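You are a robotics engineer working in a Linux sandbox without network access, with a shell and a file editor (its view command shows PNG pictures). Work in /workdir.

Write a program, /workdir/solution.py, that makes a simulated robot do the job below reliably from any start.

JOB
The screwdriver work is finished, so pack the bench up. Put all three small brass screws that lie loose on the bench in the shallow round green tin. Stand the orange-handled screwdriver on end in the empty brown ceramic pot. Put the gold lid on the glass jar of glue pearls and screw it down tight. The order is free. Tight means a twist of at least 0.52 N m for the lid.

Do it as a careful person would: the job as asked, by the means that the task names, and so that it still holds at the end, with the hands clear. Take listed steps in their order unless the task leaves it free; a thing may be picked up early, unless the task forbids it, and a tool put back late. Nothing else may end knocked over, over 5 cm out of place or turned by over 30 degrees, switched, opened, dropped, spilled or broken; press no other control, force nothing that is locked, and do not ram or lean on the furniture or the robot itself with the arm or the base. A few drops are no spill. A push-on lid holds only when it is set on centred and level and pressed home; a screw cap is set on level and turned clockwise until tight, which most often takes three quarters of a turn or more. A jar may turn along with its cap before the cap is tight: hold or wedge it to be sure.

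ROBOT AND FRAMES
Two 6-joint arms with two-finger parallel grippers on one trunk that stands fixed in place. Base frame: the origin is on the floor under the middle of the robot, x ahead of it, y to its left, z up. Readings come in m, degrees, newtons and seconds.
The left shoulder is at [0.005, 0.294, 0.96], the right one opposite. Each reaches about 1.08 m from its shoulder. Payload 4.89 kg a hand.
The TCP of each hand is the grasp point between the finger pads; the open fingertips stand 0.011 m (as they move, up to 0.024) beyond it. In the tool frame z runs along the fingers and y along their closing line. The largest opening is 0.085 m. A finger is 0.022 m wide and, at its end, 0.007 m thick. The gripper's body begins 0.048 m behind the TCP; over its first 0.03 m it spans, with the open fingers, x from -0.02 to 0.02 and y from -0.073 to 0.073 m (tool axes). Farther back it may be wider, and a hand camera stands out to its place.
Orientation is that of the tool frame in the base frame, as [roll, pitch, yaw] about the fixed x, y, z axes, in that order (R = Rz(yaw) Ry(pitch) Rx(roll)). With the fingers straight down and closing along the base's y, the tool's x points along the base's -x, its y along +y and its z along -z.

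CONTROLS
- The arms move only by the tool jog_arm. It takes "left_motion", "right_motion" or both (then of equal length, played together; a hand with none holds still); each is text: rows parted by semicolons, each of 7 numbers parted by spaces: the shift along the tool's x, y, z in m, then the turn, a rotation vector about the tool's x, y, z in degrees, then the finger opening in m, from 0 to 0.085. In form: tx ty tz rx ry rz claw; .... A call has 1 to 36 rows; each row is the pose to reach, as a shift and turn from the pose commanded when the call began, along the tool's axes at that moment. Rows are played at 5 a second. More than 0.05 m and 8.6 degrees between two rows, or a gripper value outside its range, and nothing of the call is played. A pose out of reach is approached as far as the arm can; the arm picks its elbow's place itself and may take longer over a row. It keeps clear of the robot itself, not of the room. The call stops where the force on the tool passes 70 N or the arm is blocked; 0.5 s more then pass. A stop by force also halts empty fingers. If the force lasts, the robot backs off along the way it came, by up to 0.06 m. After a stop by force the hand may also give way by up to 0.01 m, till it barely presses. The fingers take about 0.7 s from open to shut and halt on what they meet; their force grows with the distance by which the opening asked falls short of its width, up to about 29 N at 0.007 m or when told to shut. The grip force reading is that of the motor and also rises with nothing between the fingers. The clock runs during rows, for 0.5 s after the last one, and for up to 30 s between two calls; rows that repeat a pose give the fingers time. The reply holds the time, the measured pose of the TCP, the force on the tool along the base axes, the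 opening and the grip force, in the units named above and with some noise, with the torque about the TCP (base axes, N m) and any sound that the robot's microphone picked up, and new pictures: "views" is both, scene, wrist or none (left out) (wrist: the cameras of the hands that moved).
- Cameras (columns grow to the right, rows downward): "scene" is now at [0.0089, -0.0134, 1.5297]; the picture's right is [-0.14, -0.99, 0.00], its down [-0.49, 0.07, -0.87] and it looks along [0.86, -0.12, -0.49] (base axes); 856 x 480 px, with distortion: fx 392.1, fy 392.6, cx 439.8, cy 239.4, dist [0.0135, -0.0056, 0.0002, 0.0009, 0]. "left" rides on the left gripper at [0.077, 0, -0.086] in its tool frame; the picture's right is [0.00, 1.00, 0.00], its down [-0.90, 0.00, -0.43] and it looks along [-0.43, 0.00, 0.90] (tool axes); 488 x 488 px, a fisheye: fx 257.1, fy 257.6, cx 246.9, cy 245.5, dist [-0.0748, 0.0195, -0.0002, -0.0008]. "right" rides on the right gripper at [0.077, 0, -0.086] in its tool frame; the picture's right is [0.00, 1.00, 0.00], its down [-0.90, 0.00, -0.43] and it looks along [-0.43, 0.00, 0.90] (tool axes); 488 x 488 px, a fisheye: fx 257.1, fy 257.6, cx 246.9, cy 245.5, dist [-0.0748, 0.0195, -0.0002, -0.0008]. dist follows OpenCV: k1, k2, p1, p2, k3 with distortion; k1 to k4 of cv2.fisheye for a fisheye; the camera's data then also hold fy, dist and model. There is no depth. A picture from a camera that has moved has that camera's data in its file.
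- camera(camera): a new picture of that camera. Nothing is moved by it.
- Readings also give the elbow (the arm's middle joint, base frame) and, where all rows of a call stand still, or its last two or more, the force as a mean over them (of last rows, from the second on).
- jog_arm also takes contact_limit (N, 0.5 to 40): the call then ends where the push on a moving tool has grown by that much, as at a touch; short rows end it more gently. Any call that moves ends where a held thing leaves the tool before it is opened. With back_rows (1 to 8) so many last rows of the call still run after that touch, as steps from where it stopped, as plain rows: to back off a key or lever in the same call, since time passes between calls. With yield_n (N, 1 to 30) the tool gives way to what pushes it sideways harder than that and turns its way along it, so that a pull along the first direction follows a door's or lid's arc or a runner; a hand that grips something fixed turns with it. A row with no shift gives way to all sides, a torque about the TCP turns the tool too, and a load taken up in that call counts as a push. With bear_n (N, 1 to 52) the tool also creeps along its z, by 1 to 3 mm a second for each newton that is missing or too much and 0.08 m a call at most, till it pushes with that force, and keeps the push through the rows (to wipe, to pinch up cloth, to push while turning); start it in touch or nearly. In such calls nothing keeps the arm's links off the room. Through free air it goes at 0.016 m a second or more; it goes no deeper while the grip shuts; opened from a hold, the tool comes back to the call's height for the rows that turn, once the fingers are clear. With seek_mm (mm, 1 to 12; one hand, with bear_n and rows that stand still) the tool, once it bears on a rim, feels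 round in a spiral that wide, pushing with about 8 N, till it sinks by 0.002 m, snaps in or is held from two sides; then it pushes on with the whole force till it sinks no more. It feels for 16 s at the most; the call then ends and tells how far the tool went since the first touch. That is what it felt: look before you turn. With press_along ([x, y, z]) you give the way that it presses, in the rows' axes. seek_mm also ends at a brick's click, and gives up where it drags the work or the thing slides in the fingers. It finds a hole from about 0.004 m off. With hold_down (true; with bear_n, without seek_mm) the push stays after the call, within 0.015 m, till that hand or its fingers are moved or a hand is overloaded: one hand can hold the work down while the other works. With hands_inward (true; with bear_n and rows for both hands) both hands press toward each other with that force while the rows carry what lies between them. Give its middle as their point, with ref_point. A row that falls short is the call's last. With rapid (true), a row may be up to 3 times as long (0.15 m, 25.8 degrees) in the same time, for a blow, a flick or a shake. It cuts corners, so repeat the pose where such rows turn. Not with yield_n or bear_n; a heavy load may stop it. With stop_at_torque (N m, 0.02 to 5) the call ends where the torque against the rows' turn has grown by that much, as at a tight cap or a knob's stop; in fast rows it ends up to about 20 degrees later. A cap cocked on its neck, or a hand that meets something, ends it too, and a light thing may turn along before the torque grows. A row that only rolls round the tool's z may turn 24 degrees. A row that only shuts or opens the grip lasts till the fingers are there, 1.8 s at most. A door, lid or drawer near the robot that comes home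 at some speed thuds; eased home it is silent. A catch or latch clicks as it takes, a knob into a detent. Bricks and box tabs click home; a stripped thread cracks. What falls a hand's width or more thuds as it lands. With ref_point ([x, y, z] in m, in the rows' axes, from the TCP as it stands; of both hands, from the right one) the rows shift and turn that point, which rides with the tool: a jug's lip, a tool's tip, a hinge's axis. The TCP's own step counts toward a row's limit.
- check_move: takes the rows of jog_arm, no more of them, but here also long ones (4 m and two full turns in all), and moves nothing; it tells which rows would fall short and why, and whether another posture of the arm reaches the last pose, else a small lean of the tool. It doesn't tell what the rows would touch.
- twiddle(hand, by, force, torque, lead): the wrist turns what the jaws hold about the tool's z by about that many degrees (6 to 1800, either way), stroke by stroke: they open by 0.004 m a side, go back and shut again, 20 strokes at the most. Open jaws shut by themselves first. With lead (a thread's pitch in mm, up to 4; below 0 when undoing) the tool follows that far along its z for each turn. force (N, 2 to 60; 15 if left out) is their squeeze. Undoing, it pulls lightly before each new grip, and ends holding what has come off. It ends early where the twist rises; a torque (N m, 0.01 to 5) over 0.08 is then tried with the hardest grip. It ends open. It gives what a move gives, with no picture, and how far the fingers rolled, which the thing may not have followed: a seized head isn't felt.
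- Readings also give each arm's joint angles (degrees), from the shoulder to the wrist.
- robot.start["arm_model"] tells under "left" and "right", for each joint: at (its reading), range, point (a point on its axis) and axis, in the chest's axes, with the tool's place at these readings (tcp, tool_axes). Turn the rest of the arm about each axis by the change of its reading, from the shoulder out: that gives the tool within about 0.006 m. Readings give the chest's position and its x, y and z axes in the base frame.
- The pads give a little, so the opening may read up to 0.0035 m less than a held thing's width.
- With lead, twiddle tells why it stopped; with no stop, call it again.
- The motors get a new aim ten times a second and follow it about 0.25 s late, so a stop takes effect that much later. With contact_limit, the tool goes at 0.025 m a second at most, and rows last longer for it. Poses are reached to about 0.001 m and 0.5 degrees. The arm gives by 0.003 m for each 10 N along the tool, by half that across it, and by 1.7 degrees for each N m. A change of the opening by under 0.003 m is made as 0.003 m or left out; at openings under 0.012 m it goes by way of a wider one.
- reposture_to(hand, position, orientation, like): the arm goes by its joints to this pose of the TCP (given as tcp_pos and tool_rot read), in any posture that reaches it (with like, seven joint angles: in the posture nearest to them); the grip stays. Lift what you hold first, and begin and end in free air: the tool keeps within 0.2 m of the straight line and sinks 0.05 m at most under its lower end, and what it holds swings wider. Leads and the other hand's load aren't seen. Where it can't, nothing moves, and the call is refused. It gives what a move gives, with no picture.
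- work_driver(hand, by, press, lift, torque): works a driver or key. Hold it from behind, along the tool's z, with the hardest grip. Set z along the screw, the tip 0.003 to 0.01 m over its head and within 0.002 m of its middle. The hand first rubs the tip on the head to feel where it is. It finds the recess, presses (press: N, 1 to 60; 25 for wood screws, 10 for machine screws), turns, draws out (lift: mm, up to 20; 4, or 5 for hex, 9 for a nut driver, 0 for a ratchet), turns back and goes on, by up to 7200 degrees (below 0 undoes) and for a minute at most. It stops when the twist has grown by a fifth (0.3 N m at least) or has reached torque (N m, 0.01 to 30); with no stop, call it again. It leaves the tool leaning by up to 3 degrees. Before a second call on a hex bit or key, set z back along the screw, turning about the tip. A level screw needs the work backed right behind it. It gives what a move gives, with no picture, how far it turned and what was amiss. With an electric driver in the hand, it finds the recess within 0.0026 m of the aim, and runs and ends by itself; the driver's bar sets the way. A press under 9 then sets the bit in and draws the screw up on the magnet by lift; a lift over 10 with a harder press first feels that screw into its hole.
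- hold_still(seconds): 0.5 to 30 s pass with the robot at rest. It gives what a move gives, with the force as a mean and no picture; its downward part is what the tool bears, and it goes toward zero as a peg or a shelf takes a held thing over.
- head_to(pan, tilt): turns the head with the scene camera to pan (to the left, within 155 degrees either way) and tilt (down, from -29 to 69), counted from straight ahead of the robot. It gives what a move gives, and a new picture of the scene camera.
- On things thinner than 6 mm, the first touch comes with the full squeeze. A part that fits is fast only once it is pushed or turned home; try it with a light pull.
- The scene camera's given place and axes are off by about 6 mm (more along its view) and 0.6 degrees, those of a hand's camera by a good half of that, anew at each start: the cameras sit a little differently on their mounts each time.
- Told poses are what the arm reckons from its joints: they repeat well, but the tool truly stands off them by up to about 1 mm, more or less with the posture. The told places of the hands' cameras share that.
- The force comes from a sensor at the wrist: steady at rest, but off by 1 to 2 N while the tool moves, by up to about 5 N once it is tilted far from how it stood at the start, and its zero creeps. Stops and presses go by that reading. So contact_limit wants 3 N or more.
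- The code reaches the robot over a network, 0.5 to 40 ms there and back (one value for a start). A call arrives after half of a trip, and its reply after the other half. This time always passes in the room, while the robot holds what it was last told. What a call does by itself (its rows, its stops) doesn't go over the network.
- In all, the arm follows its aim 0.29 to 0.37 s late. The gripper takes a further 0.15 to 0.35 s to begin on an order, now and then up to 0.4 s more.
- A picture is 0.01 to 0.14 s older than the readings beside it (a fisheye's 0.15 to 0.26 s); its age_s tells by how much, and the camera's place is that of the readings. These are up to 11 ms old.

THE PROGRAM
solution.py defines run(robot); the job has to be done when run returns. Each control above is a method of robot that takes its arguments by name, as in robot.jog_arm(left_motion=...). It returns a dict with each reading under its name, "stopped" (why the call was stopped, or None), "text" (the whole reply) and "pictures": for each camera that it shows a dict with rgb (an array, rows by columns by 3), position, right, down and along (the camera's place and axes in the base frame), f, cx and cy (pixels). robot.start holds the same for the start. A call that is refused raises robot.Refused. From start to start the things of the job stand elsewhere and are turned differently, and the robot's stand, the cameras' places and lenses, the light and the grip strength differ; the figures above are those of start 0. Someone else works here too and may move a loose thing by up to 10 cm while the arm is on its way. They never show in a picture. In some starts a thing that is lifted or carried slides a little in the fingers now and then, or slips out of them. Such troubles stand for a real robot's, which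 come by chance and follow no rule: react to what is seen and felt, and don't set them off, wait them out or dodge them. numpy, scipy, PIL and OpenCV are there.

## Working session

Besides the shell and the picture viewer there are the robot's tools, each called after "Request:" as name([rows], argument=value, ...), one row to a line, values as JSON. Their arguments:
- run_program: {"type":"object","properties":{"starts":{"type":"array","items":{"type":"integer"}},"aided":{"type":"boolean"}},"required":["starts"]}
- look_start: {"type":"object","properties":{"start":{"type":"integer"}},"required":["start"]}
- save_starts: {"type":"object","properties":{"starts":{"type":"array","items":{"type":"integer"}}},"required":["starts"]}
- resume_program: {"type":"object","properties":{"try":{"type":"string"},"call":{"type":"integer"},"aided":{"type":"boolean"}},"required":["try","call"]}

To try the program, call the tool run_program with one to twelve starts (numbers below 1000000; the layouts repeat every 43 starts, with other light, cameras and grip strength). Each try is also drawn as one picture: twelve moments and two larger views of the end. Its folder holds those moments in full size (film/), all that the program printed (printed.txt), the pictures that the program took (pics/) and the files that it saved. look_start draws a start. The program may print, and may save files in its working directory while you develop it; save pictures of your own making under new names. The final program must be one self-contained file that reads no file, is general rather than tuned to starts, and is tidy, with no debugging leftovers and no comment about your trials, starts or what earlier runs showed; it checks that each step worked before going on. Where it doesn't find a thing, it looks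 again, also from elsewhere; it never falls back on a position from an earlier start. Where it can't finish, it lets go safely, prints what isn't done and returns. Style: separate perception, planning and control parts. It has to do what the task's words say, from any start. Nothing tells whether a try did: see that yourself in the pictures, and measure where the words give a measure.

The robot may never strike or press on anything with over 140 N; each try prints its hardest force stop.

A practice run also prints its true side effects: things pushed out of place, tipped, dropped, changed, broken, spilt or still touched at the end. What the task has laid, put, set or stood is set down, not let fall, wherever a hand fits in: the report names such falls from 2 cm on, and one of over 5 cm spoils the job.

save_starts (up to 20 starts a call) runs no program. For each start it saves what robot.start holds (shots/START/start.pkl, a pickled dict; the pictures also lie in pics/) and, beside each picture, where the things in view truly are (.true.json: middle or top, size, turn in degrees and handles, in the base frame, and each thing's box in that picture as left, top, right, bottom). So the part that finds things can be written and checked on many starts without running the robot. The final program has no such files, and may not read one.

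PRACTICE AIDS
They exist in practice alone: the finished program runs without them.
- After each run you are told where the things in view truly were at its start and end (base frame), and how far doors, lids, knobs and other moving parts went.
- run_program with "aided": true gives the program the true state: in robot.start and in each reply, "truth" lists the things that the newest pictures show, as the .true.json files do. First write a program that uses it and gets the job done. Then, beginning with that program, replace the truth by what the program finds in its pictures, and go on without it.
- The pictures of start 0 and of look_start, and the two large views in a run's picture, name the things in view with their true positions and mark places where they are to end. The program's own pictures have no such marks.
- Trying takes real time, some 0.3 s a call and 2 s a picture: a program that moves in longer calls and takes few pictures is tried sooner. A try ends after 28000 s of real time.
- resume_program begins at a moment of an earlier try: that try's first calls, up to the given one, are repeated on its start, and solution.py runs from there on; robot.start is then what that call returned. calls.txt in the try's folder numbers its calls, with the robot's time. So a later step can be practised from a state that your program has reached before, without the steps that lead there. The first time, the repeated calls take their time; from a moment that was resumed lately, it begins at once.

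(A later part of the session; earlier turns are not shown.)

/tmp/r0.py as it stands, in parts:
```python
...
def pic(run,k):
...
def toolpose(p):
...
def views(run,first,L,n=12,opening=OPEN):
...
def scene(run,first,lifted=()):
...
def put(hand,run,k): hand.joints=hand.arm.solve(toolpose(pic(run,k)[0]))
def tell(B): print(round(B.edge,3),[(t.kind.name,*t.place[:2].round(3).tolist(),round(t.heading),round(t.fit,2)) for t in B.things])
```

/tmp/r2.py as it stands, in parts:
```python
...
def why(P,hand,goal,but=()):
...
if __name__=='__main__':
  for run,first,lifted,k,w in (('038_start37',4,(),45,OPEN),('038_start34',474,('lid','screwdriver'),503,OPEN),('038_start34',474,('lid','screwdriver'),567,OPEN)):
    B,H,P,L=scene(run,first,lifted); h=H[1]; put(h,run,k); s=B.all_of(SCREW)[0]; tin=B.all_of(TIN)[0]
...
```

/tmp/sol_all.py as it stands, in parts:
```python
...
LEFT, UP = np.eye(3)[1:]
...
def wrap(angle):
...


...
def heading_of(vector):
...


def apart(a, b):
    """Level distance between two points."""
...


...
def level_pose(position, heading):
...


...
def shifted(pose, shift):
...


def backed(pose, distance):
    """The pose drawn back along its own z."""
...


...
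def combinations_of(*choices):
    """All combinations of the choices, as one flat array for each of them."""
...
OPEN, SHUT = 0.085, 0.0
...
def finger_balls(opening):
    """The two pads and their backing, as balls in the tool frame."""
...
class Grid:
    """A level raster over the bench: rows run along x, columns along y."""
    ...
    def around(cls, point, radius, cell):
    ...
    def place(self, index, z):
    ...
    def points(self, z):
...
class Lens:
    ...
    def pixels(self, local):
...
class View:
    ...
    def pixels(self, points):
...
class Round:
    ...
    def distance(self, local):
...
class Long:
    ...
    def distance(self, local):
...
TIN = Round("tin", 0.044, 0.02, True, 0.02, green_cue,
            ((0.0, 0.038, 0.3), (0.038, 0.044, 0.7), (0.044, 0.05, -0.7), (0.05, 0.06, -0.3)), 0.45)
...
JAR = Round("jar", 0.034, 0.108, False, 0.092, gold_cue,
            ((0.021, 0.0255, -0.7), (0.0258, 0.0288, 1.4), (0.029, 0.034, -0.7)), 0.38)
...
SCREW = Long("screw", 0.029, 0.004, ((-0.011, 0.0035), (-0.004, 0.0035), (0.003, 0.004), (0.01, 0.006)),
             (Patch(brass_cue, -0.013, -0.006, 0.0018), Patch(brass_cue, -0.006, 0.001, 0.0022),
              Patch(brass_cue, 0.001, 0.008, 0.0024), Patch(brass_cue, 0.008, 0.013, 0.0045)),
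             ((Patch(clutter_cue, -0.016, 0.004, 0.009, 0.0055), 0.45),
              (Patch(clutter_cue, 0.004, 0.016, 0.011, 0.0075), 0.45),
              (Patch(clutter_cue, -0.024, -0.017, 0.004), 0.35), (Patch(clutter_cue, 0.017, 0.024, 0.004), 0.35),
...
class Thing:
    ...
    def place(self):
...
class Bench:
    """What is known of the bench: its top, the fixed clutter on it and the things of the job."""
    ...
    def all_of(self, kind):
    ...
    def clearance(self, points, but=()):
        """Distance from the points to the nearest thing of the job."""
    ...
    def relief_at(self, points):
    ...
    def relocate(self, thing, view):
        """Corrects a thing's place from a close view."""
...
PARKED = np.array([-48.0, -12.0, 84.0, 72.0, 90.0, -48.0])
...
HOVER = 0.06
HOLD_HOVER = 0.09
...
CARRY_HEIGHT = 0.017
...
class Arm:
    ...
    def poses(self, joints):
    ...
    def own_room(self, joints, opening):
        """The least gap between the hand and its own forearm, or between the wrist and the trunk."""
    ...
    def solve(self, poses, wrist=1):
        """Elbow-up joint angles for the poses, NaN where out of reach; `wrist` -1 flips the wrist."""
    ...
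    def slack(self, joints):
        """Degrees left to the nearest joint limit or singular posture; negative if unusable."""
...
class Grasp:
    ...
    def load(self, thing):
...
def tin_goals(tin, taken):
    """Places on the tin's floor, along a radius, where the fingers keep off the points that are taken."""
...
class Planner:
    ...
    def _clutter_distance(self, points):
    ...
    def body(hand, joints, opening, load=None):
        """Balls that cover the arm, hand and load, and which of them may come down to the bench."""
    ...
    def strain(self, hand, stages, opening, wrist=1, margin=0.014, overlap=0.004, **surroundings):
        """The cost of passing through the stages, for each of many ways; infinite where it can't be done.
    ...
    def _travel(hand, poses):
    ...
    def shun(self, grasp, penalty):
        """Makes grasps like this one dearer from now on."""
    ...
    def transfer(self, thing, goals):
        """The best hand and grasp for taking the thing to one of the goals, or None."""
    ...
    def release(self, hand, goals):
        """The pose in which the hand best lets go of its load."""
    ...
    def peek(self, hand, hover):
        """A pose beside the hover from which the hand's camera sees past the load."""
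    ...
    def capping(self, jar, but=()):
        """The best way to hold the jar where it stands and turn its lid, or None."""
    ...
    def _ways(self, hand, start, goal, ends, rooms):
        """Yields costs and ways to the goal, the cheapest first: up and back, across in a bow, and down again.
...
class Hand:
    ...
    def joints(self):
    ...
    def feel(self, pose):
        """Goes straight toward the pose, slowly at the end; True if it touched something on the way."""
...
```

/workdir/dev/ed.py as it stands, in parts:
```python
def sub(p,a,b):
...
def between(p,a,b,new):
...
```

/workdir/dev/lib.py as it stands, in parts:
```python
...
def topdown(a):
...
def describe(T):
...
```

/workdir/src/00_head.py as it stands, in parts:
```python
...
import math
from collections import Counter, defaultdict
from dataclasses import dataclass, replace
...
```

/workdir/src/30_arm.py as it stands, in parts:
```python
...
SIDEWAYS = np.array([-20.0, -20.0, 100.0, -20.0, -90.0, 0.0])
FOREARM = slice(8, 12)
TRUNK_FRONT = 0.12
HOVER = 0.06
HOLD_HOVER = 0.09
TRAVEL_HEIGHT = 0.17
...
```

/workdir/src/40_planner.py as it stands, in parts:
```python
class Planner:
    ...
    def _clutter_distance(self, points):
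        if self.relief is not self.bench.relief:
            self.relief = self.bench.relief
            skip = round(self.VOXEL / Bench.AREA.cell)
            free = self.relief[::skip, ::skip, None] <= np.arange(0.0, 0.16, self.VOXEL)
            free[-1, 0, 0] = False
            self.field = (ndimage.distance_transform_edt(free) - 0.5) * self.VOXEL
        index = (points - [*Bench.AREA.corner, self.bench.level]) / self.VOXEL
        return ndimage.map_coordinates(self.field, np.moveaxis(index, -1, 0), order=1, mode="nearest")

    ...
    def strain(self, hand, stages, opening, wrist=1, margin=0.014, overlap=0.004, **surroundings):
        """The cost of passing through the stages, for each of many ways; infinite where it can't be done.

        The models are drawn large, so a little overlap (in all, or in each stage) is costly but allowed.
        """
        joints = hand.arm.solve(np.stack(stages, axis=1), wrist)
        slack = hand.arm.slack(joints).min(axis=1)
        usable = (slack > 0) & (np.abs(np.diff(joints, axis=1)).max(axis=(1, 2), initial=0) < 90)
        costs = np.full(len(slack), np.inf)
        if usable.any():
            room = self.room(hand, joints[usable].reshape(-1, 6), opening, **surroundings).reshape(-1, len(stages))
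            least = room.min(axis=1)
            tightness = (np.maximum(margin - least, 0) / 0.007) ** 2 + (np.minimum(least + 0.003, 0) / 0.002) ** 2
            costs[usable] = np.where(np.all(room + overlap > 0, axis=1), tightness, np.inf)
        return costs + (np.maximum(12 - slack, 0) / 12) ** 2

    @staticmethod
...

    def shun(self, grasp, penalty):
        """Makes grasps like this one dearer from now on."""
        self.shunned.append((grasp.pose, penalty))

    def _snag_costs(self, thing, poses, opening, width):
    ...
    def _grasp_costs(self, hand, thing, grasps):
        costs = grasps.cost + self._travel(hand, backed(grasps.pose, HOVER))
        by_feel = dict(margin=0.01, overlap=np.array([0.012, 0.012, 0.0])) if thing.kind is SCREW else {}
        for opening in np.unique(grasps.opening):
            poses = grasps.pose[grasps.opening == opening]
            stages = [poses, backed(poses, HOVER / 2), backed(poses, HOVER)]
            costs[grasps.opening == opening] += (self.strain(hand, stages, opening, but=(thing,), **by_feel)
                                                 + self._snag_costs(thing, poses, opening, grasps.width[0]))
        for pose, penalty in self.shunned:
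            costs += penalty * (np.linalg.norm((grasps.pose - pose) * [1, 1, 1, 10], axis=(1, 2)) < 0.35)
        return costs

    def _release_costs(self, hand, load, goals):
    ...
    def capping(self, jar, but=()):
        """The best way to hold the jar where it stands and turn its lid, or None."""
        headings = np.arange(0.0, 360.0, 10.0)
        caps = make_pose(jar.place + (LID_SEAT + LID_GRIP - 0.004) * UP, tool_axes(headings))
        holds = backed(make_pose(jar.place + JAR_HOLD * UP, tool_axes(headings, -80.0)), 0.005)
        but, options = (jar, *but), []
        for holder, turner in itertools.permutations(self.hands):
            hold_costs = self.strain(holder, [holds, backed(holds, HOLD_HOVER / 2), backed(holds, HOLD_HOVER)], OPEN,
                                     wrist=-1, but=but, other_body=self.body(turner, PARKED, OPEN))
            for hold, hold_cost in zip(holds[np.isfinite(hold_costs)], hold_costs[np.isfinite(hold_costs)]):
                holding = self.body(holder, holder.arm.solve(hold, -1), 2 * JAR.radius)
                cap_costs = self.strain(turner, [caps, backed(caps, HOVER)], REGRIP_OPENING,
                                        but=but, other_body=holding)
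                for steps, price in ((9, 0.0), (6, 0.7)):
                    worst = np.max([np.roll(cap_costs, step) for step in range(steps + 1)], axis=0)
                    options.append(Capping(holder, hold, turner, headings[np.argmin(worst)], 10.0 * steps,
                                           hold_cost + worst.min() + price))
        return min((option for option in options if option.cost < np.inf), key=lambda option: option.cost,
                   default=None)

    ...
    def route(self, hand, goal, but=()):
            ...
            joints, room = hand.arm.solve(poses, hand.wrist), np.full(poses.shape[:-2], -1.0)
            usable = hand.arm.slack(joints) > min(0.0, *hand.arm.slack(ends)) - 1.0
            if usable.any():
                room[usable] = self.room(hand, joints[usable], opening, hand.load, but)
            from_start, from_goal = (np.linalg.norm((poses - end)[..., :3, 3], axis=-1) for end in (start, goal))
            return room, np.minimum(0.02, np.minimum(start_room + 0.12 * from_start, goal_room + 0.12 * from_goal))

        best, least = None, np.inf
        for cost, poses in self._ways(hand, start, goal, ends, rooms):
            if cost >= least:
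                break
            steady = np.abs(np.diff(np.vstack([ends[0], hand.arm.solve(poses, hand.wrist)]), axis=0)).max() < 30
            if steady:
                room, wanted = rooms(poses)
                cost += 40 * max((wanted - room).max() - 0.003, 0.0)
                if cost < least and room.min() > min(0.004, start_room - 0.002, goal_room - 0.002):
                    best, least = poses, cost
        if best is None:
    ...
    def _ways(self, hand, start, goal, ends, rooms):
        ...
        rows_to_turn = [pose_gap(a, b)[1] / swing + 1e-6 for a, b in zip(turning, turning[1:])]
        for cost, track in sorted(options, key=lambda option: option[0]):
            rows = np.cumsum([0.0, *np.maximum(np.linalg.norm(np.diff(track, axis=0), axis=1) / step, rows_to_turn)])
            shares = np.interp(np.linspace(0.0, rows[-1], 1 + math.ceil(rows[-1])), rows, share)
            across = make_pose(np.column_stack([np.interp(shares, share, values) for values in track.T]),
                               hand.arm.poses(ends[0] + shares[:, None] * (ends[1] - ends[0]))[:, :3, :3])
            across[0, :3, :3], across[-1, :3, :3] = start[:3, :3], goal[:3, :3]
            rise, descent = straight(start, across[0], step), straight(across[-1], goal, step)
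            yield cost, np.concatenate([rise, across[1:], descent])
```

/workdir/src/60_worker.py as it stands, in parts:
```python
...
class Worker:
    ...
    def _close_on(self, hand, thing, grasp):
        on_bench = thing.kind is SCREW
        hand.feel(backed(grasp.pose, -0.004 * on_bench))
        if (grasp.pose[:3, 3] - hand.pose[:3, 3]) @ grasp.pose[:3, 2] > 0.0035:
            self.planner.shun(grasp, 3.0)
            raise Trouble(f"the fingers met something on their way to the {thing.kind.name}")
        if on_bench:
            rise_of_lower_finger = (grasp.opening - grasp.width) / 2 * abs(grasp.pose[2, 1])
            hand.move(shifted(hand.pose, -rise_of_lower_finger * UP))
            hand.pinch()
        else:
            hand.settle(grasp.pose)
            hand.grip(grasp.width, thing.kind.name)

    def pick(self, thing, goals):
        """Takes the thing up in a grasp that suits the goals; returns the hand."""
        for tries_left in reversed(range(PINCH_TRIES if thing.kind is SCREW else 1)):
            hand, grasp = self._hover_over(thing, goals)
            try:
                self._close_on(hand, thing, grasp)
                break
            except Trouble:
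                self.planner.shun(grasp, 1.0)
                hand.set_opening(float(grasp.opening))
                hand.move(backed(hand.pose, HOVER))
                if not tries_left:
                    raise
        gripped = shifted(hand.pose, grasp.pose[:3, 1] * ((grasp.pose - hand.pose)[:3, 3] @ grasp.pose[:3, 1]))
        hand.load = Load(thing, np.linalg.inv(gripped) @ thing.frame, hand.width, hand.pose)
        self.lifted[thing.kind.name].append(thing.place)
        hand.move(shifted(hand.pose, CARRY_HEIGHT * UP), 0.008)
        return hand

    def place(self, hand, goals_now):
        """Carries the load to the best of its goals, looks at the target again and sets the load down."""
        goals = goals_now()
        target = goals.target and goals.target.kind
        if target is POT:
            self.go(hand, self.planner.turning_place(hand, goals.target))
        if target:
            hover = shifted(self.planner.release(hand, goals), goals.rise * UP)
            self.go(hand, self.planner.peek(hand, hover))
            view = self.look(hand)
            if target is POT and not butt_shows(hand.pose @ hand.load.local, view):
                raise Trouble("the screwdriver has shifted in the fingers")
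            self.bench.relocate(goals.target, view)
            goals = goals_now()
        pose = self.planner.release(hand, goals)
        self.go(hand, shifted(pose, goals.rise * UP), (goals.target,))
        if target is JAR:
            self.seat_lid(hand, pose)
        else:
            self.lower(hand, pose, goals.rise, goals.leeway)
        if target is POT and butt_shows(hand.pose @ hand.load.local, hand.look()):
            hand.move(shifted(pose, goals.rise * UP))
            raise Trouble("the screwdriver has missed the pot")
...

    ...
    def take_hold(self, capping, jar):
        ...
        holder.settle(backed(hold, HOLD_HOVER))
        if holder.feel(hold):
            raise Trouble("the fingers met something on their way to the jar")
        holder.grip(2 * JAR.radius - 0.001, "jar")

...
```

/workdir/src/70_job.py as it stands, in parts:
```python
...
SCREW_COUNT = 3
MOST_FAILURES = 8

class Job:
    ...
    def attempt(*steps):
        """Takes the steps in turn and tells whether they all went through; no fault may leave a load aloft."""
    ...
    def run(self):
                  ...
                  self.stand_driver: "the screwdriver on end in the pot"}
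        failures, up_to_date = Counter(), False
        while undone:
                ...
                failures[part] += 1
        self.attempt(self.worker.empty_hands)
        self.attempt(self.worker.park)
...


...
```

```bash
cd /workdir && cat > /tmp/r3.py <<'E'
exec(open('/tmp/r0.py').read())
def parts(P,hand,T,opening,s):
    j=hand.arm.solve(T)[None]; c,r,mt=P.body(hand,j,opening); cl=P._clutter_distance(c)[0]-r; th=P.bench.clearance(c,(s,))[0]-r; nf=len(finger_balls(opening))
    return 'slack %.0f bend %.0f fing %.0f hand %.0f things %.0f'%(hand.arm.slack(j)[0],j[0,2],cl[:nf].min()*1e3,cl[nf:].min()*1e3,th.min()*1e3)
def gdesc(g,s):
    T=g.pose; sk=wrap(heading_of(T[:3,1])-90-s.heading); sk=(sk+90)%180-90
    return '%s skew %d o%.3f cost %.1f'%(describe(T),sk,g.opening,g.cost)
if __name__=='__main__':
  run='038_start'+sys.argv[1]; ims=[]
  for first,lifted,ks in {'38':((4,(),(86,94)),(164,(),(195,)),(435,('lid','screwdriver'),(465,467,473))),'34':((4,(),(138,)),(238,(),(277,297)))}[sys.argv[1]]:
    B,H,P,L=scene(run,first,lifted); tell(B); h=H[1]; tin=B.all_of(TIN)[0]
    for k in ks:
        put(h,run,k); T=toolpose(pic(run,k)[0]); v=views(run,k,L,1,0.05)[0]
        s=min(B.all_of(SCREW),key=lambda s:apart(s.place,T[:3,3]))
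        try: B.relocate(s,v)
        except Trouble as e: print(e)
        print(k,'screw',s.place.round(3),round(s.heading),round(s.fit,2),'| actual hover',describe(T),parts(P,h,backed(T,-HOVER),0.05,s))
        t=time.time(); hand,g=P.transfer(s,tin_goals(tin,np.zeros((0,3)))); print('    plan',hand.side,gdesc(g,s),parts(P,hand,g.pose,g.opening,s),'%.0fs'%(time.time()-t))
    G=Grid.around(s.place,0.12,0.0005); pts=G.points(B.level); im=cv2.remap(v.rgb[...,::-1],v.pixels(pts).astype(np.float32),None,cv2.INTER_LINEAR)
    rel=B.relief_at(pts); ims.append(np.vstack([topdown(im),topdown(cv2.applyColorMap(np.clip(rel*3500,0,255).astype('u1'),cv2.COLORMAP_JET))//2+topdown(im)//2]))
    print('   relief along x',(B.relief_at(s.place+np.arange(-0.06,0.061,0.004)[:,None]*[1,0,0])*1e3).round().astype(int))
  cv2.imwrite(f'/tmp/r3_{sys.argv[1]}.png',np.hstack(ims))
E
(OMP_NUM_THREADS=1 timeout 500 python3 /tmp/r3.py 38 > /tmp/a.txt 2>&1 & OMP_NUM_THREADS=1 timeout 500 python3 /tmp/r3.py 34 > /tmp/b.txt 2>&1; wait); cat /tmp/a.txt /tmp/b.txt; python3 -c "
import cv2,numpy as np; cv2.imwrite('/workdir/dev/v.png',np.hstack([cv2.imread('/tmp/r3_38.png'),cv2.imread('/tmp/r3_34.png')]))"
```

```text
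0.632 [('tin', 0.698, -0.423, 0, 0.83), ('pot', 0.823, -0.054, 0, 0.98), ('jar', 0.823, 0.105, 0, 0.8), ('lid', 0.771, 0.248, 0, 0.74), ('screwdriver', 0.718, -0.148, 103, 0.51), ('screw', 0.836, -0.181, 92, 0.89), ('screw', 0.756, 0.025, 147, 0.88), ('screw', 1.039, -0.117, -113, 0.69)]
86 screw [ 1.038 -0.116  0.936] -116 0.9 | actual hover h-155 l-32 r5 slack 4 bend 20 fing 7 hand -0 things 62
    plan right h-159 l-32 r0 skew -43 o0.052 cost 4.5 slack 2 bend 18 fing 5 hand 2 things 70 5s
94 screw [ 1.038 -0.117  0.936] -116 0.93 | actual hover h-148 l-40 r-5 slack 11 bend 23 fing 20 hand 1 things 81
    plan right h-159 l-32 r0 skew -43 o0.052 cost 4.7 slack 2 bend 18 fing 4 hand 1 things 70 4s
   relief along x [45 45  0  0  0  0  0  0  0  0  0  0  0  0  0  0  0  0  0  0  0  0  0  0
  0  0  0  0  0  0  0]
0.632 [('tin', 0.695, -0.42, 0, 0.79), ('pot', 0.823, -0.054, 0, 1.04), ('jar', 0.823, 0.105, 0, 0.69), ('lid', 0.771, 0.248, 0, 0.76), ('screwdriver', 0.718, -0.15, 105, 0.5), ('screw', 1.031, -0.13, -174, 0.57)]
195 screw [ 1.03  -0.131  0.936] -176 0.85 | actual hover h176 l-32 r-5 slack 2 bend 19 fing 19 hand 3 things 54
    plan right h174 l-32 r-5 skew -7 o0.032 cost 5.4 slack 4 bend 18 fing 22 hand 2 things 53 4s
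   relief along x [42 42 42 42 42  0  0  0  0  0  0  0  0  0  0  0  0  0  0  0  0  0  0  0
  0  0  0  0  0  0  0]
0.63 [('tin', 0.695, -0.419, 0, 0.78), ('pot', 0.824, -0.053, 0, 0.61), ('jar', 0.823, 0.103, 0, 0.64), ('screw', 1.011, -0.043, 91, 0.42)]
465 screw [ 1.01  -0.042  0.936] 95 0.72 | actual hover h-130 l-24 r0 slack 7 bend 19 fing -9 hand -2 things 3
    plan right h-136 l-40 r-10 skew -45 o0.036 cost 61.3 slack 2 bend 14 fing -9 hand -9 things 38 4s
467 screw [ 1.01  -0.043  0.936] 92 0.79 | actual hover h-136 l-40 r-10 slack 2 bend 14 fing -9 hand -11 things 38
    plan right h-139 l-40 r-10 skew -45 o0.036 cost 60.7 slack 7 bend 19 fing -9 hand -9 things 34 3s
473 screw [ 1.01  -0.043  0.936] 92 0.81 | actual hover h-149 l-40 r-10 slack 9 bend 29 fing -9 hand -11 things 18
    plan right h-139 l-40 r-10 skew -45 o0.036 cost 60.7 slack 8 bend 20 fing -9 hand -9 things 34 4s
   relief along x [45 45 45 45 45 45 45 42 42 42  0  0  0  0  0  0  0  0  0  0  0  0  0  0
  0  0  0  0  0  0  0]
0.582 [('tin', 0.717, -0.427, 0, 0.81), ('pot', 0.734, -0.098, 0, 0.99), ('jar', 0.737, 0.065, 0, 0.84), ('lid', 0.719, 0.2, 0, 0.75), ('screwdriver', 0.609, 0.062, 78, 0.48), ('screw', 0.715, -0.208, -102, 0.83), ('screw', 0.777, -0.199, 72, 0.8), ('screw', 0.814, -0.021, 92, 0.69), ('screw', 0.866, -0.644, -82, 0.26)]
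138 screw [ 0.814 -0.023  0.935] 92 0.79 | actual hover h154 l-8 r-5 slack 36 bend 50 fing 8 hand 5 things 8
    plan right h154 l-8 r-5 skew 62 o0.044 cost 3.4 slack 35 bend 50 fing 4 hand 5 things 8 8s
   relief along x [ 0  0  0  0  0  0  0  0  0  0  0  0  0  0  0  0  0  0  0  0  0  0 45 45
 45 45 45 45 45 45 45]
0.58 [('tin', 0.716, -0.426, 0, 0.79), ('pot', 0.734, -0.098, 0, 0.98), ('jar', 0.737, 0.065, 0, 0.89), ('lid', 0.718, 0.2, 0, 0.75), ('screwdriver', 0.609, 0.064, 79, 0.49), ('screw', 0.824, -0.043, 46, 0.53)]
277 screw [ 0.824 -0.044  0.935] 48 0.78 | actual hover h-80 l0 r0 slack 28 bend 40 fing -8 hand 22 things 18
    plan right h4 l0 r-5 skew -43 o0.056 cost 3.5 slack 24 bend 36 fing 7 hand 7 things 15 6s
297 screw [ 0.824 -0.043  0.935] 43 0.71 | actual hover h140 l0 r0 slack 32 bend 44 fing 53 hand 48 things 6
    plan right h10 l0 r-5 skew -32 o0.052 cost 3.6 slack 25 bend 37 fing 8 hand 4 things 13 6s
   relief along x [ 0  0  0  0  0  0  0  0  0  0  0  0  0  0  0  0  9 42 42 42 42 42 45 45
 45 45 45 45 45 42 42]
```

View /workdir/dev/v.png

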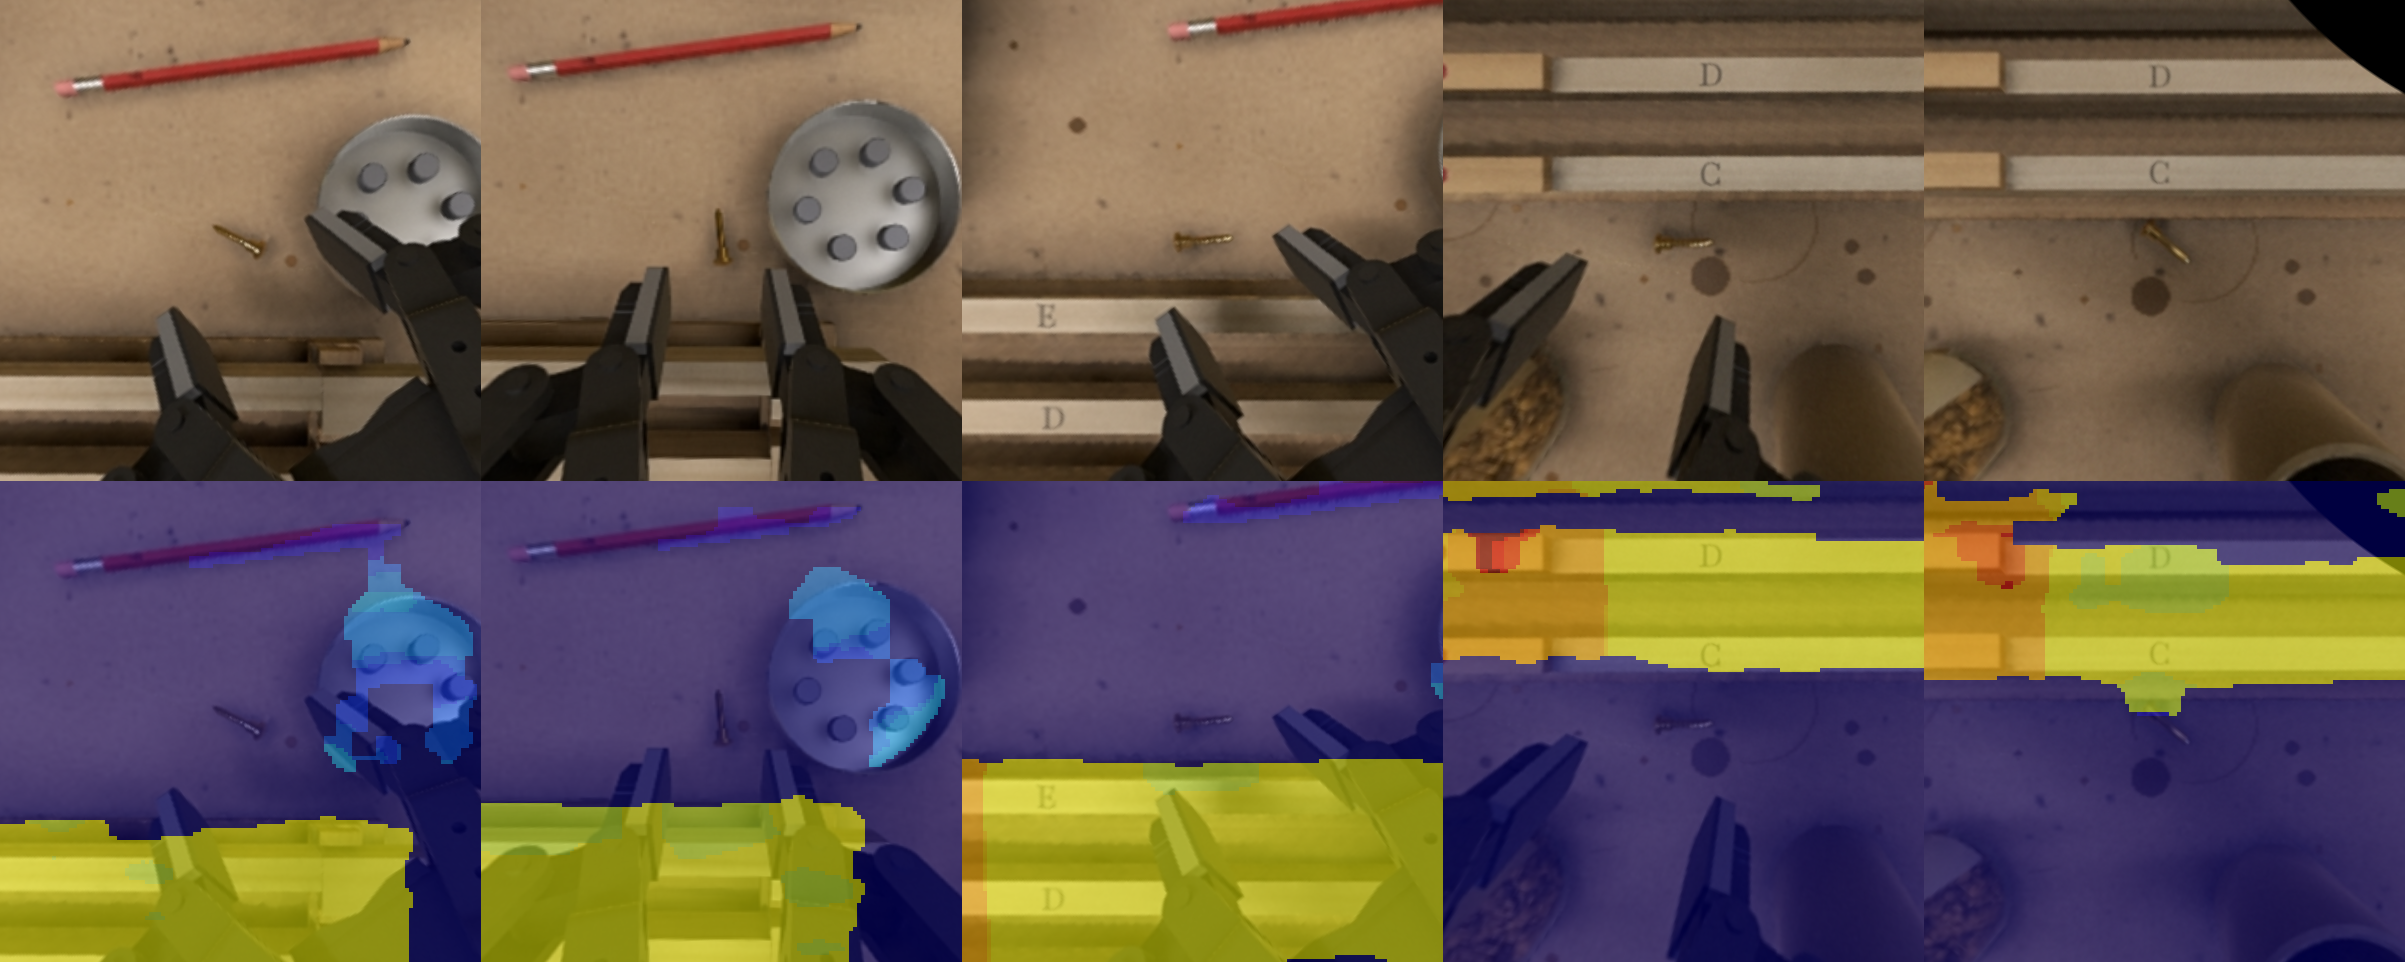

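```bash
cd /workdir && cat > /tmp/r4.py <<'E'
exec(open('/tmp/r2.py').read().split("if __name__")[0]); exec(open('/tmp/r3.py').read().split("if __name__")[0].split('\n',1)[1])
run='038_start37'; B,H,P,L=scene(run,4); h=H[1]; s=B.all_of(SCREW)[0]; tin=B.all_of(TIN)[0]
for k in (58,153):
    B.relocate(s,views(run,k,L,1)[0]); put(h,run,k); h.load=None; goals=tin_goals(tin,np.zeros((0,3)))
    hand,g=P.transfer(s,goals); print(k,gdesc(g,s),parts(P,hand,g.pose,g.opening,s))
    h.load=g.load(s); h.opening=0; h.width=0.0105; h.joints=h.arm.solve(shifted(g.pose,CARRY_HEIGHT*UP))
    hover=shifted(P.release(h,goals),goals.rise*UP); t=time.time(); why(P,h,P.peek(h,hover)); print(time.time()-t)
E
cat > /tmp/r5.py <<'E'
exec(open('/tmp/r3.py').read().split("if __name__")[0])
for run,first in (('038_start37',358),('038_start34',378)):
    B,H,P,L=scene(run,first,('lid',)); tell(B); jar=B.all_of(JAR)[0]; c=P.capping(jar); print(c.holder.side,describe(c.hold),c.hold[:3,3].round(3),c.heading,c.cost)
    for d in (0.09,0.06,0.045,0.03,0.015,0):
        j=c.holder.arm.solve(backed(c.hold,d),-1)[None]; C,r,mt=P.body(c.holder,j,OPEN)
        print('  ',d,'bench %.0f clutter %.0f'%((C[0,:,2]-B.level-r).min()*1e3,(P._clutter_distance(C)[0]-r).min()*1e3),{t.kind.name:round(float((t.distance(C)[0]-r).min())*1e3) for t in B.things if t.kind is not SCREW},'own %.0f'%(c.holder.arm.own_room(j,OPEN)[0]*1e3),j.round())
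E
(OMP_NUM_THREADS=1 timeout 500 python3 /tmp/r4.py > /tmp/a.txt 2>&1 & OMP_NUM_THREADS=1 timeout 500 python3 /tmp/r5.py > /tmp/b.txt 2>&1; wait); cat /tmp/a.txt /tmp/b.txt; sed -n '305,316p;343,354p;381,392p' runs/038_start37/calls.txt | tr '\n' ';'; echo; sed -n '320,331p;356,370p' runs/038_start34/calls.txt | tr '\n' ';'
```

```text
58 h80 l0 r-5 skew 43 o0.056 cost 4.3 slack 16 bend 28 fing 95 hand 78 things 1
    there is no clear way for the right arm
   ends [[ 29.  60.  25.  89.  93. -52.]
 [  0.  50.  40.  91.  95. -23.]] slack [12.8 27.5] room [-0.0003  0.0099]
   best [(-0.0046, 0, 40, 9, np.float64(1.82)), (-0.0046, 0, 36, 8, np.float64(1.32)), (-0.0046, 0, 34, 7, np.float64(1.04)), (-0.0046, 0, 34, 3, np.float64(0.96))] first [(-0.0131, 4, 25, 4, np.float64(0.07)), (-0.0137, 4, 27, 9, np.float64(0.08)), (-0.0117, 5, 25, 8, np.float64(0.08))]
4.517538785934448
153 h81 l0 r-10 skew 10 o0.032 cost 4.2 slack 17 bend 29 fing 93 hand 75 things 7
    there is no clear way for the right arm
   ends [[ 29.  60.  26.  94.  96. -53.]
 [  2.  50.  39.  94.  99. -28.]] slack [14.2 27.1] room [0.0075 0.019 ]
   best [(0.0019, 2, 40, 8, np.float64(1.73)), (0.0019, 2, 36, 8, np.float64(1.26)), (0.0019, 2, 34, 6, np.float64(1.02)), (0.0019, 2, 34, 2, np.float64(1.07))] first [(-0.0113, 6, 24, 4, np.float64(0.07)), (-0.0134, 4, 26, 9, np.float64(0.08)), (-0.0121, 4, 25, 7, np.float64(0.08))]
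5.110438585281372
0.63 [('tin', 0.837, -0.324, 0, 0.79), ('pot', 0.787, 0.054, 0, 0.94), ('jar', 0.79, 0.213, 0, 0.59), ('screwdriver', 0.676, 0.142, -112, 0.43), ('screw', 1.135, -0.483, 69, 0.21), ('screw', 0.804, 0.36, 21, 0.2)]
right h-140 l-80 r0 [0.786 0.21  0.986] 80.0 2.2338427065122404
   0.09 bench 31 clutter 144 {'tin': 262, 'pot': 21, 'jar': 59, 'screwdriver': 13} own 70 [[ 29.  40.  71.  11. -79.  -2.]]
   0.06 bench 26 clutter 122 {'tin': 258, 'pot': 15, 'jar': 34, 'screwdriver': 6} own 70 [[ 30.  44.  64.   9. -80.  -2.]]
   0.045 bench 24 clutter 110 {'tin': 257, 'pot': 16, 'jar': 24, 'screwdriver': 5} own 70 [[ 30.  47.  61.   7. -80.  -2.]]
   0.03 bench 21 clutter 99 {'tin': 256, 'pot': 18, 'jar': 15, 'screwdriver': 2} own 70 [[ 30.  49.  57.   6. -80.  -2.]]
   0.015 bench 18 clutter 88 {'tin': 256, 'pot': 19, 'jar': 10, 'screwdriver': 0} own 70 [[ 30.  52.  52.   4. -81.  -2.]]
   0 bench 16 clutter 76 {'tin': 257, 'pot': 21, 'jar': 8, 'screwdriver': 4} own 70 [[ 31.  54.  48.   2. -81.  -2.]]
0.582 [('tin', 0.716, -0.426, 0, 0.81), ('pot', 0.734, -0.098, 0, 0.98), ('jar', 0.736, 0.064, 0, 0.63), ('screwdriver', 0.624, 0.071, 70, 0.53), ('screw', 0.824, -0.044, 48, 0.46)]
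right h-140 l-80 r0 [0.732 0.06  0.986] 80.0 0.25907140378867877
   0.09 bench 31 clutter 125 {'tin': 205, 'pot': 23, 'jar': 59, 'screwdriver': 22} own 77 [[ 17.  23.  99.  21. -67.  -4.]]
   0.06 bench 26 clutter 103 {'tin': 199, 'pot': 18, 'jar': 34, 'screwdriver': 12} own 76 [[ 18.  27.  94.  20. -69.  -4.]]
   0.045 bench 24 clutter 93 {'tin': 197, 'pot': 19, 'jar': 24, 'screwdriver': 10} own 76 [[ 19.  29.  91.  19. -69.  -4.]]
   0.03 bench 21 clutter 84 {'tin': 196, 'pot': 20, 'jar': 15, 'screwdriver': 13} own 75 [[ 20.  31.  88.  19. -70.  -4.]]
   0.015 bench 18 clutter 76 {'tin': 196, 'pot': 22, 'jar': 10, 'screwdriver': 13} own 75 [[ 20.  33.  85.  18. -70.  -4.]]
   0 bench 16 clutter 63 {'tin': 196, 'pot': 23, 'jar': 8, 'screwdriver': 14} own 75 [[ 21.  35.  82.  17. -71.  -4.]]
305 943.3 s jog_arm;306 949.2 s jog_arm;307 949.2 s camera;308 950.8 s jog_arm;309 954.0 s jog_arm;310 955.3 s jog_arm;311 958.6 s jog_arm;312 963.9 s jog_arm;313 968.3 s reposture_to;314 973.2 s jog_arm;315 973.2 s camera;316 976.4 s jog_arm;343 1072.2 s reposture_to;344 1077.7 s jog_arm;345 1083.2 s jog_arm;346 1083.2 s camera;347 1084.7 s jog_arm;348 1088.2 s jog_arm;349 1089.5 s jog_arm;350 1092.8 s jog_arm;351 1098.1 s jog_arm;352 1102.5 s reposture_to;353 1107.3 s jog_arm;354 1107.4 s camera;381 1202.4 s jog_arm;382 1207.2 s reposture_to;383 1212.8 s jog_arm;384 1218.2 s jog_arm;385 1218.2 s camera;386 1219.7 s jog_arm;387 1226.2 s jog_arm;388 1227.8 s jog_arm;389 1230.3 s jog_arm;390 1230.4 s camera;391 1233.1 s jog_arm;392 1238.2 s jog_arm;
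320 1118.6 s jog_arm;321 1123.0 s reposture_to;322 1127.6 s jog_arm;323 1134.0 s jog_arm;324 1134.0 s camera;325 1135.7 s jog_arm;326 1138.0 s jog_arm;327 1139.3 s jog_arm;328 1142.5 s jog_arm;329 1147.0 s jog_arm;330 1151.3 s reposture_to;331 1156.1 s jog_arm;356 1210.5 s jog_arm;357 1245.8 s jog_arm;358 1245.8 s camera;359 1251.4 s jog_arm;360 1256.1 s reposture_to;361 1260.8 s jog_arm;362 1266.7 s jog_arm;363 1266.7 s camera;364 1268.3 s jog_arm;365 1274.7 s jog_arm;366 1276.6 s jog_arm;367 1279.3 s jog_arm;368 1279.3 s camera;369 1282.2 s jog_arm;370 1287.2 s jog_arm;
```

```bash
cd /workdir && cat > /tmp/e3.py <<'E'
exec(open('/workdir/dev/ed.py').read())
sub('40_planner','''        for cost, poses in self._ways(hand, start, goal, ends, rooms):
''','''        for cost, poses in itertools.chain(self._ways(hand, start, goal, ends, rooms), self._detours(hand, goal, ends)):
''')
sub('40_planner','''            yield cost, np.concatenate([rise, across[1:], descent])
''','''            yield cost, np.concatenate([rise, across[1:], descent])

    @staticmethod
    def _detours(hand, goal, ends):
        """Yields ways out of tight corners: back along the fingers, then raised, folded and swung by the joints."""
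        back, rise, fold, swing = combinations_of(
            (0.0, HOVER / 2, HOVER), (0.0, 2.5, 5.0, 9.0, 15.0, 24.0), (0.0, 12.0, 30.0), (0.0, 7.0, -7.0))
        costs = 2.0 + back + (rise + (fold + np.abs(swing)) / 3) / 20
        for n in np.argsort(costs):
            out = hand.arm.solve(backed(hand.pose, back[n]), hand.wrist)
            offset = np.array([swing[n], -rise[n] - fold[n] / 2, fold[n], fold[n] / 2 - rise[n], 0.0, 0.0])
            corners = (ends[0], out, out + offset, ends[1] + offset, ends[1])
            if np.isfinite(out).all():
                legs = [np.linspace(a, b, 2 + int(np.max(np.abs(b - a) / JOINT_STEPS)))[1:]
                        for a, b in zip(corners, corners[1:])]
                yield costs[n], np.concatenate([hand.arm.poses(np.vstack(legs)[:-1]), goal[None]])
''')
sub('30_arm','''FOREARM = slice(8, 12)
''','''JOINT_STEPS = np.array([1.0, 1.0, 2.0, 2.5, 2.5, 4.5])
FOREARM = slice(8, 12)
''')
sub('40_planner','''            hold_costs = self.strain(holder, [holds, backed(holds, HOLD_HOVER / 2), backed(holds, HOLD_HOVER)], OPEN,
                                     wrist=-1, but=but, other_body=self.body(turner, PARKED, OPEN))
''','''            hold_costs = self._shun_costs(holds) + self.strain(
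                holder, approach, OPEN, wrist=-1, margin=0.017, but=but, other_body=self.body(turner, PARKED, OPEN))
''')
sub('40_planner','''        but, options = (jar, *but), []
''','''        approach = [backed(holds, distance) for distance in np.linspace(0.0, HOLD_HOVER, 7)]
        but, options = (jar, *but), []
''')
sub('40_planner','''    def shun(self, grasp, penalty):
        """Makes grasps like this one dearer from now on."""
        self.shunned.append((grasp.pose, penalty))
''','''    def shun(self, pose, penalty):
        """Makes grasps in poses like this one dearer from now on."""
        self.shunned.append((pose, penalty))

    def _shun_costs(self, poses):
        return sum(penalty * (np.linalg.norm((poses - pose) * [1, 1, 1, 10], axis=(1, 2)) < 0.35)
                   for pose, penalty in self.shunned)
''')
sub('40_planner','''        costs = grasps.cost + self._travel(hand, backed(grasps.pose, HOVER))
        by_feel = dict(margin=0.01, overlap=np.array([0.012, 0.012, 0.0])) if thing.kind is SCREW else {}
''','''        """A screw may be felt for in a tight spot, but with each failure there, room counts for more."""
        costs = grasps.cost + self._travel(hand, backed(grasps.pose, HOVER)) + self._shun_costs(grasps.pose)
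        failures = sum(apart(pose[:3, 3], thing.place) < 0.04 for pose, _ in self.shunned)
        by_feel = {}
        if thing.kind is SCREW:
            by_feel = dict(margin=min(0.01 + 0.002 * failures, 0.018), overlap=np.array([0.012, 0.012, 0.0]))
''')
sub('40_planner','''        for pose, penalty in self.shunned:
            costs += penalty * (np.linalg.norm((grasps.pose - pose) * [1, 1, 1, 10], axis=(1, 2)) < 0.35)
        return costs
''','''        return costs
''')
sub('40_planner','''            free = self.relief[::skip, ::skip, None] <= np.arange(0.0, 0.16, self.VOXEL)
''','''            plinths = PLINTH * ndimage.binary_dilation(self.relief > 0.02, iterations=round(PLINTH / Bench.AREA.cell))
            free = np.maximum(self.relief, plinths)[::skip, ::skip, None] <= np.arange(0.0, 0.16, self.VOXEL)
''')
sub('30_arm','''TRUNK_FRONT = 0.12
''','''TRUNK_FRONT = 0.12
PLINTH = 0.006  # tall clutter may stand on a base too low to see, this high and this much wider
''')
sub('60_worker','self.planner.shun(grasp, 3.0)','self.planner.shun(grasp.pose, 3.0)')
sub('60_worker','self.planner.shun(grasp, 1.0)','self.planner.shun(grasp.pose, 1.0)')
sub('60_worker','''        if holder.feel(hold):
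''','''        if holder.feel(hold):
            self.planner.shun(hold, 3.0)
''')
sub('70_job','MOST_FAILURES = 8','TRIES_BY_ROUND = (6, 3)')
between('70_job','        failures, up_to_date = Counter(), False','        self.attempt(self.worker.empty_hands)','''        up_to_date = False
        for part in [part for tries in TRIES_BY_ROUND for part in undone for _ in range(tries)]:
            if part in undone:
                preparations = () if up_to_date else (self.worker.empty_hands, self.worker.survey)
                up_to_date = self.attempt(*preparations, part)
                if up_to_date:
                    print(f"Done: {undone.pop(part)}.")
''')
sub('00_head','from collections import Counter, defaultdict','from collections import defaultdict')
E
cat dev/ed.py; python3 /tmp/e3.py; tail -24 src/70_job.py
cat > /tmp/r6.py <<'E'
exec(open('/tmp/r3.py').read().split("if __name__")[0])
for run,first,lifted,k in (('038_start34',4,(),138),('038_start34',238,(),277),('038_start34',238,(),297),('038_start38',4,(),86),('038_start38',164,(),195),('038_start38',164,(),204)):
    B,H,P,L=scene(run,first,lifted); h=H[1]; tin=B.all_of(TIN)[0]; put(h,run,k); v=views(run,k,L,1,0.05)[0]
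    s=min(B.all_of(SCREW),key=lambda s:apart(s.place,h.pose[:3,3]))
    if k==204: s.frame=level_pose([1.009,-0.041,B.level],90)
    B.relocate(s,v); print(run,k,s.place.round(3),round(s.heading))
    for n in range(3):
        r=P.transfer(s,tin_goals(tin,np.zeros((0,3))))
        if not r: break
        hand,g=r; print('    plan',hand.side,gdesc(g,s),parts(P,hand,g.pose,g.opening,s),'off',((g.pose[:3,3]-s.place)*1e3).round(),flush=True); P.shun(g.pose,1.0); P.shun(g.pose,1.0)
E
(OMP_NUM_THREADS=1 timeout 500 python3 /tmp/r6.py > /tmp/a.txt 2>&1 & (export OMP_NUM_THREADS=1; python3 /tmp/r4.py; python3 /tmp/r2.py; python3 /tmp/r5.py) > /tmp/b.txt 2>&1; wait); cat /tmp/a.txt; cut -c1-200 /tmp/b.txt
```

```text
def sub(p,a,b):
    p='/workdir/src/'+p+('' if p.endswith('.py') else '.py'); s=open(p).read(); assert s.count(a)==1,(p,a,s.count(a)); open(p,'w').write(s.replace(a,b))
def between(p,a,b,new):
    p='/workdir/src/'+p+('' if p.endswith('.py') else '.py'); s=open(p).read(); i=s.index(a); j=s.index(b,i); open(p,'w').write(s[:i]+new+s[j:])
        except Exception as trouble:
            print(f"Trouble: {trouble}.")
            return False
        return True

    def run(self):
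        undone = {self.pack_screws: "all three screws in the tin",
                  self.seal_jar: "the lid tight on the jar, and the jar in its place",
                  self.stand_driver: "the screwdriver on end in the pot"}
        up_to_date = False
        for part in [part for tries in TRIES_BY_ROUND for part in undone for _ in range(tries)]:
            if part in undone:
                preparations = () if up_to_date else (self.worker.empty_hands, self.worker.survey)
                up_to_date = self.attempt(*preparations, part)
                if up_to_date:
                    print(f"Done: {undone.pop(part)}.")
        self.attempt(self.worker.empty_hands)
        self.attempt(self.worker.park)
        for aim in undone.values():
            print(f"Not done: {aim}.")


def run(robot):
    Job(robot).run()
038_start34 138 [ 0.814 -0.023  0.935] 92
    plan right h102 l-8 r-5 skew 10 o0.028 cost 3.5 slack 27 bend 39 fing -0 hand -1 things 16 off [-2.  8. 27.]
    plan right h167 l0 r-5 skew 75 o0.048 cost 5.1 slack 21 bend 41 fing 8 hand 7 things 21 off [-0. -2. 24.]
    plan right h167 l-16 r-5 skew 76 o0.048 cost 7.1 slack 22 bend 59 fing 6 hand 14 things 7 off [ 1. -2. 26.]
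038_start34 277 [ 0.824 -0.044  0.935] 48
    plan right h27 l0 r-5 skew -20 o0.044 cost 5.3 slack 28 bend 40 fing -1 hand -1 things 13 off [-8. -7. 24.]
    plan right h-142 l0 r10 skew -10 o0.036 cost 8.1 slack 9 bend 44 fing 1 hand 2 things 23 off [-9. -5. 27.]
    plan right h27 l0 r-10 skew -20 o0.044 cost 12.1 slack 28 bend 40 fing 2 hand 3 things 13 off [-9. -5. 26.]
038_start34 297 [ 0.825 -0.042  0.935] 41
    plan right h21 l0 r-5 skew -19 o0.044 cost 7.8 slack 26 bend 38 fing -0 hand 0 things 12 off [-9. -6. 24.]
    plan right h178 l8 r-10 skew -44 o0.056 cost 11.1 slack 6 bend 34 fing 4 hand 6 things 34 off [-10. -10.  27.]
    plan right h-1 l-8 r10 skew -44 o0.056 cost 13.5 slack 22 bend 34 fing 4 hand 6 things 24 off [-10. -10.  27.]
038_start38 86 [ 1.038 -0.116  0.936] -116
    plan right h-159 l-32 r0 skew -43 o0.052 cost 4.5 slack 2 bend 18 fing 5 hand 2 things 70 off [-5. -9. 23.]
    plan right h-159 l-32 r0 skew -43 o0.052 cost 8.2 slack 2 bend 18 fing 5 hand 2 things 70 off [-5. -9. 23.]
    plan right h-148 l-40 r-5 skew -28 o0.044 cost 11.9 slack 10 bend 22 fing 22 hand 2 things 83 off [ 1.  6. 26.]
038_start38 195 [ 1.03  -0.131  0.936] -176
    plan right h174 l-32 r-5 skew -7 o0.032 cost 5.4 slack 4 bend 18 fing 22 hand 2 things 53 off [ 2. -1. 27.]
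    plan right h174 l-32 r-5 skew -7 o0.032 cost 9.0 slack 4 bend 18 fing 22 hand 2 things 53 off [ 2. -1. 27.]
    plan right h-155 l-32 r-5 skew 22 o0.032 cost 11.5 slack 4 bend 16 fing 19 hand 2 things 99 off [ 3. -2. 27.]
038_start38 204 [ 1.01  -0.043  0.936] 92
    plan right h2 l32 r5 skew -87 o0.040 cost 26.6 slack 1 bend 13 fing -2 hand -9 things 12 off [-2. -2. 27.]
    plan right h-177 l-32 r-5 skew -87 o0.040 cost 30.8 slack 1 bend 13 fing -2 hand -9 things 30 off [-2. -2. 27.]
    plan right h2 l32 r5 skew -87 o0.040 cost 36.1 slack 1 bend 13 fing -2 hand -9 things 12 off [-2. -2. 27.]
58 h80 l0 r-5 skew 43 o0.056 cost 4.3 slack 16 bend 28 fing 88 hand 78 things 1
   route ok 45
2.4290075302124023
153 h81 l0 r-10 skew 10 o0.032 cost 4.2 slack 17 bend 29 fing 87 hand 75 things 7
   route ok 46
2.0402657985687256
038_start37 45 [0.782 0.115 0.935] -138
   right h85 l0 r-5 0.056 4.4
   route ok 20
   route ok 20
038_start34 503 [ 0.825 -0.042  0.935] 51
   right h-128 l8 r10 0.028 17.7
   route ok 79
   route ok 84
038_start34 567 [ 0.824 -0.043  0.935] 44
   right h-178 l8 r-10 0.056 10.9
   route ok 70
    there is no clear way for the right arm
   ends [[  22.   54.   24.   78.   90. -108.]
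 [  13.   59.   17.   71.   79. -169.]] slack [12.4  2.2] room [0.0253 0.0165]
   best [(-0.0023, 4, 10, 8, np.float64(0.08)), (-0.0171, 18, 23, 13, np.float64(0.16)), (-0.0171, 15, 20, 14, np.float64(0.15)), (-0.0171, 15, 20, 9, np.float64(0.14))] first [(-1.0, 1, 13, 999, np.f
0.63 [('tin', 0.837, -0.324, 0, 0.79), ('pot', 0.787, 0.054, 0, 0.94), ('jar', 0.79, 0.213, 0, 0.59), ('screwdriver', 0.676, 0.142, -112, 0.43), ('screw', 1.135, -0.483, 69, 0.21), ('screw', 0.804, 0.
right h-140 l-80 r0 [0.786 0.21  0.986] 80.0 5.948101505832498
   0.09 bench 31 clutter 144 {'tin': 262, 'pot': 21, 'jar': 59, 'screwdriver': 13} own 70 [[ 29.  40.  71.  11. -79.  -2.]]
   0.06 bench 26 clutter 122 {'tin': 258, 'pot': 15, 'jar': 34, 'screwdriver': 6} own 70 [[ 30.  44.  64.   9. -80.  -2.]]
   0.045 bench 24 clutter 110 {'tin': 257, 'pot': 16, 'jar': 24, 'screwdriver': 5} own 70 [[ 30.  47.  61.   7. -80.  -2.]]
   0.03 bench 21 clutter 99 {'tin': 256, 'pot': 18, 'jar': 15, 'screwdriver': 2} own 70 [[ 30.  49.  57.   6. -80.  -2.]]
   0.015 bench 18 clutter 88 {'tin': 256, 'pot': 19, 'jar': 10, 'screwdriver': 0} own 70 [[ 30.  52.  52.   4. -81.  -2.]]
   0 bench 16 clutter 76 {'tin': 257, 'pot': 21, 'jar': 8, 'screwdriver': 4} own 70 [[ 31.  54.  48.   2. -81.  -2.]]
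0.582 [('tin', 0.716, -0.426, 0, 0.81), ('pot', 0.734, -0.098, 0, 0.98), ('jar', 0.736, 0.064, 0, 0.63), ('screwdriver', 0.624, 0.071, 70, 0.53), ('screw', 0.824, -0.044, 48, 0.46)]
right h-140 l-80 r0 [0.732 0.06  0.986] 80.0 0.8790225075012876
   0.09 bench 31 clutter 125 {'tin': 205, 'pot': 23, 'jar': 59, 'screwdriver': 22} own 77 [[ 17.  23.  99.  21. -67.  -4.]]
   0.06 bench 26 clutter 103 {'tin': 199, 'pot': 18, 'jar': 34, 'screwdriver': 12} own 76 [[ 18.  27.  94.  20. -69.  -4.]]
   0.045 bench 24 clutter 93 {'tin': 197, 'pot': 19, 'jar': 24, 'screwdriver': 10} own 76 [[ 19.  29.  91.  19. -69.  -4.]]
   0.03 bench 21 clutter 84 {'tin': 196, 'pot': 20, 'jar': 15, 'screwdriver': 13} own 75 [[ 20.  31.  88.  19. -70.  -4.]]
   0.015 bench 18 clutter 76 {'tin': 196, 'pot': 22, 'jar': 10, 'screwdriver': 13} own 75 [[ 20.  33.  85.  18. -70.  -4.]]
   0 bench 16 clutter 63 {'tin': 196, 'pot': 23, 'jar': 8, 'screwdriver': 14} own 75 [[ 21.  35.  82.  17. -71.  -4.]]
```

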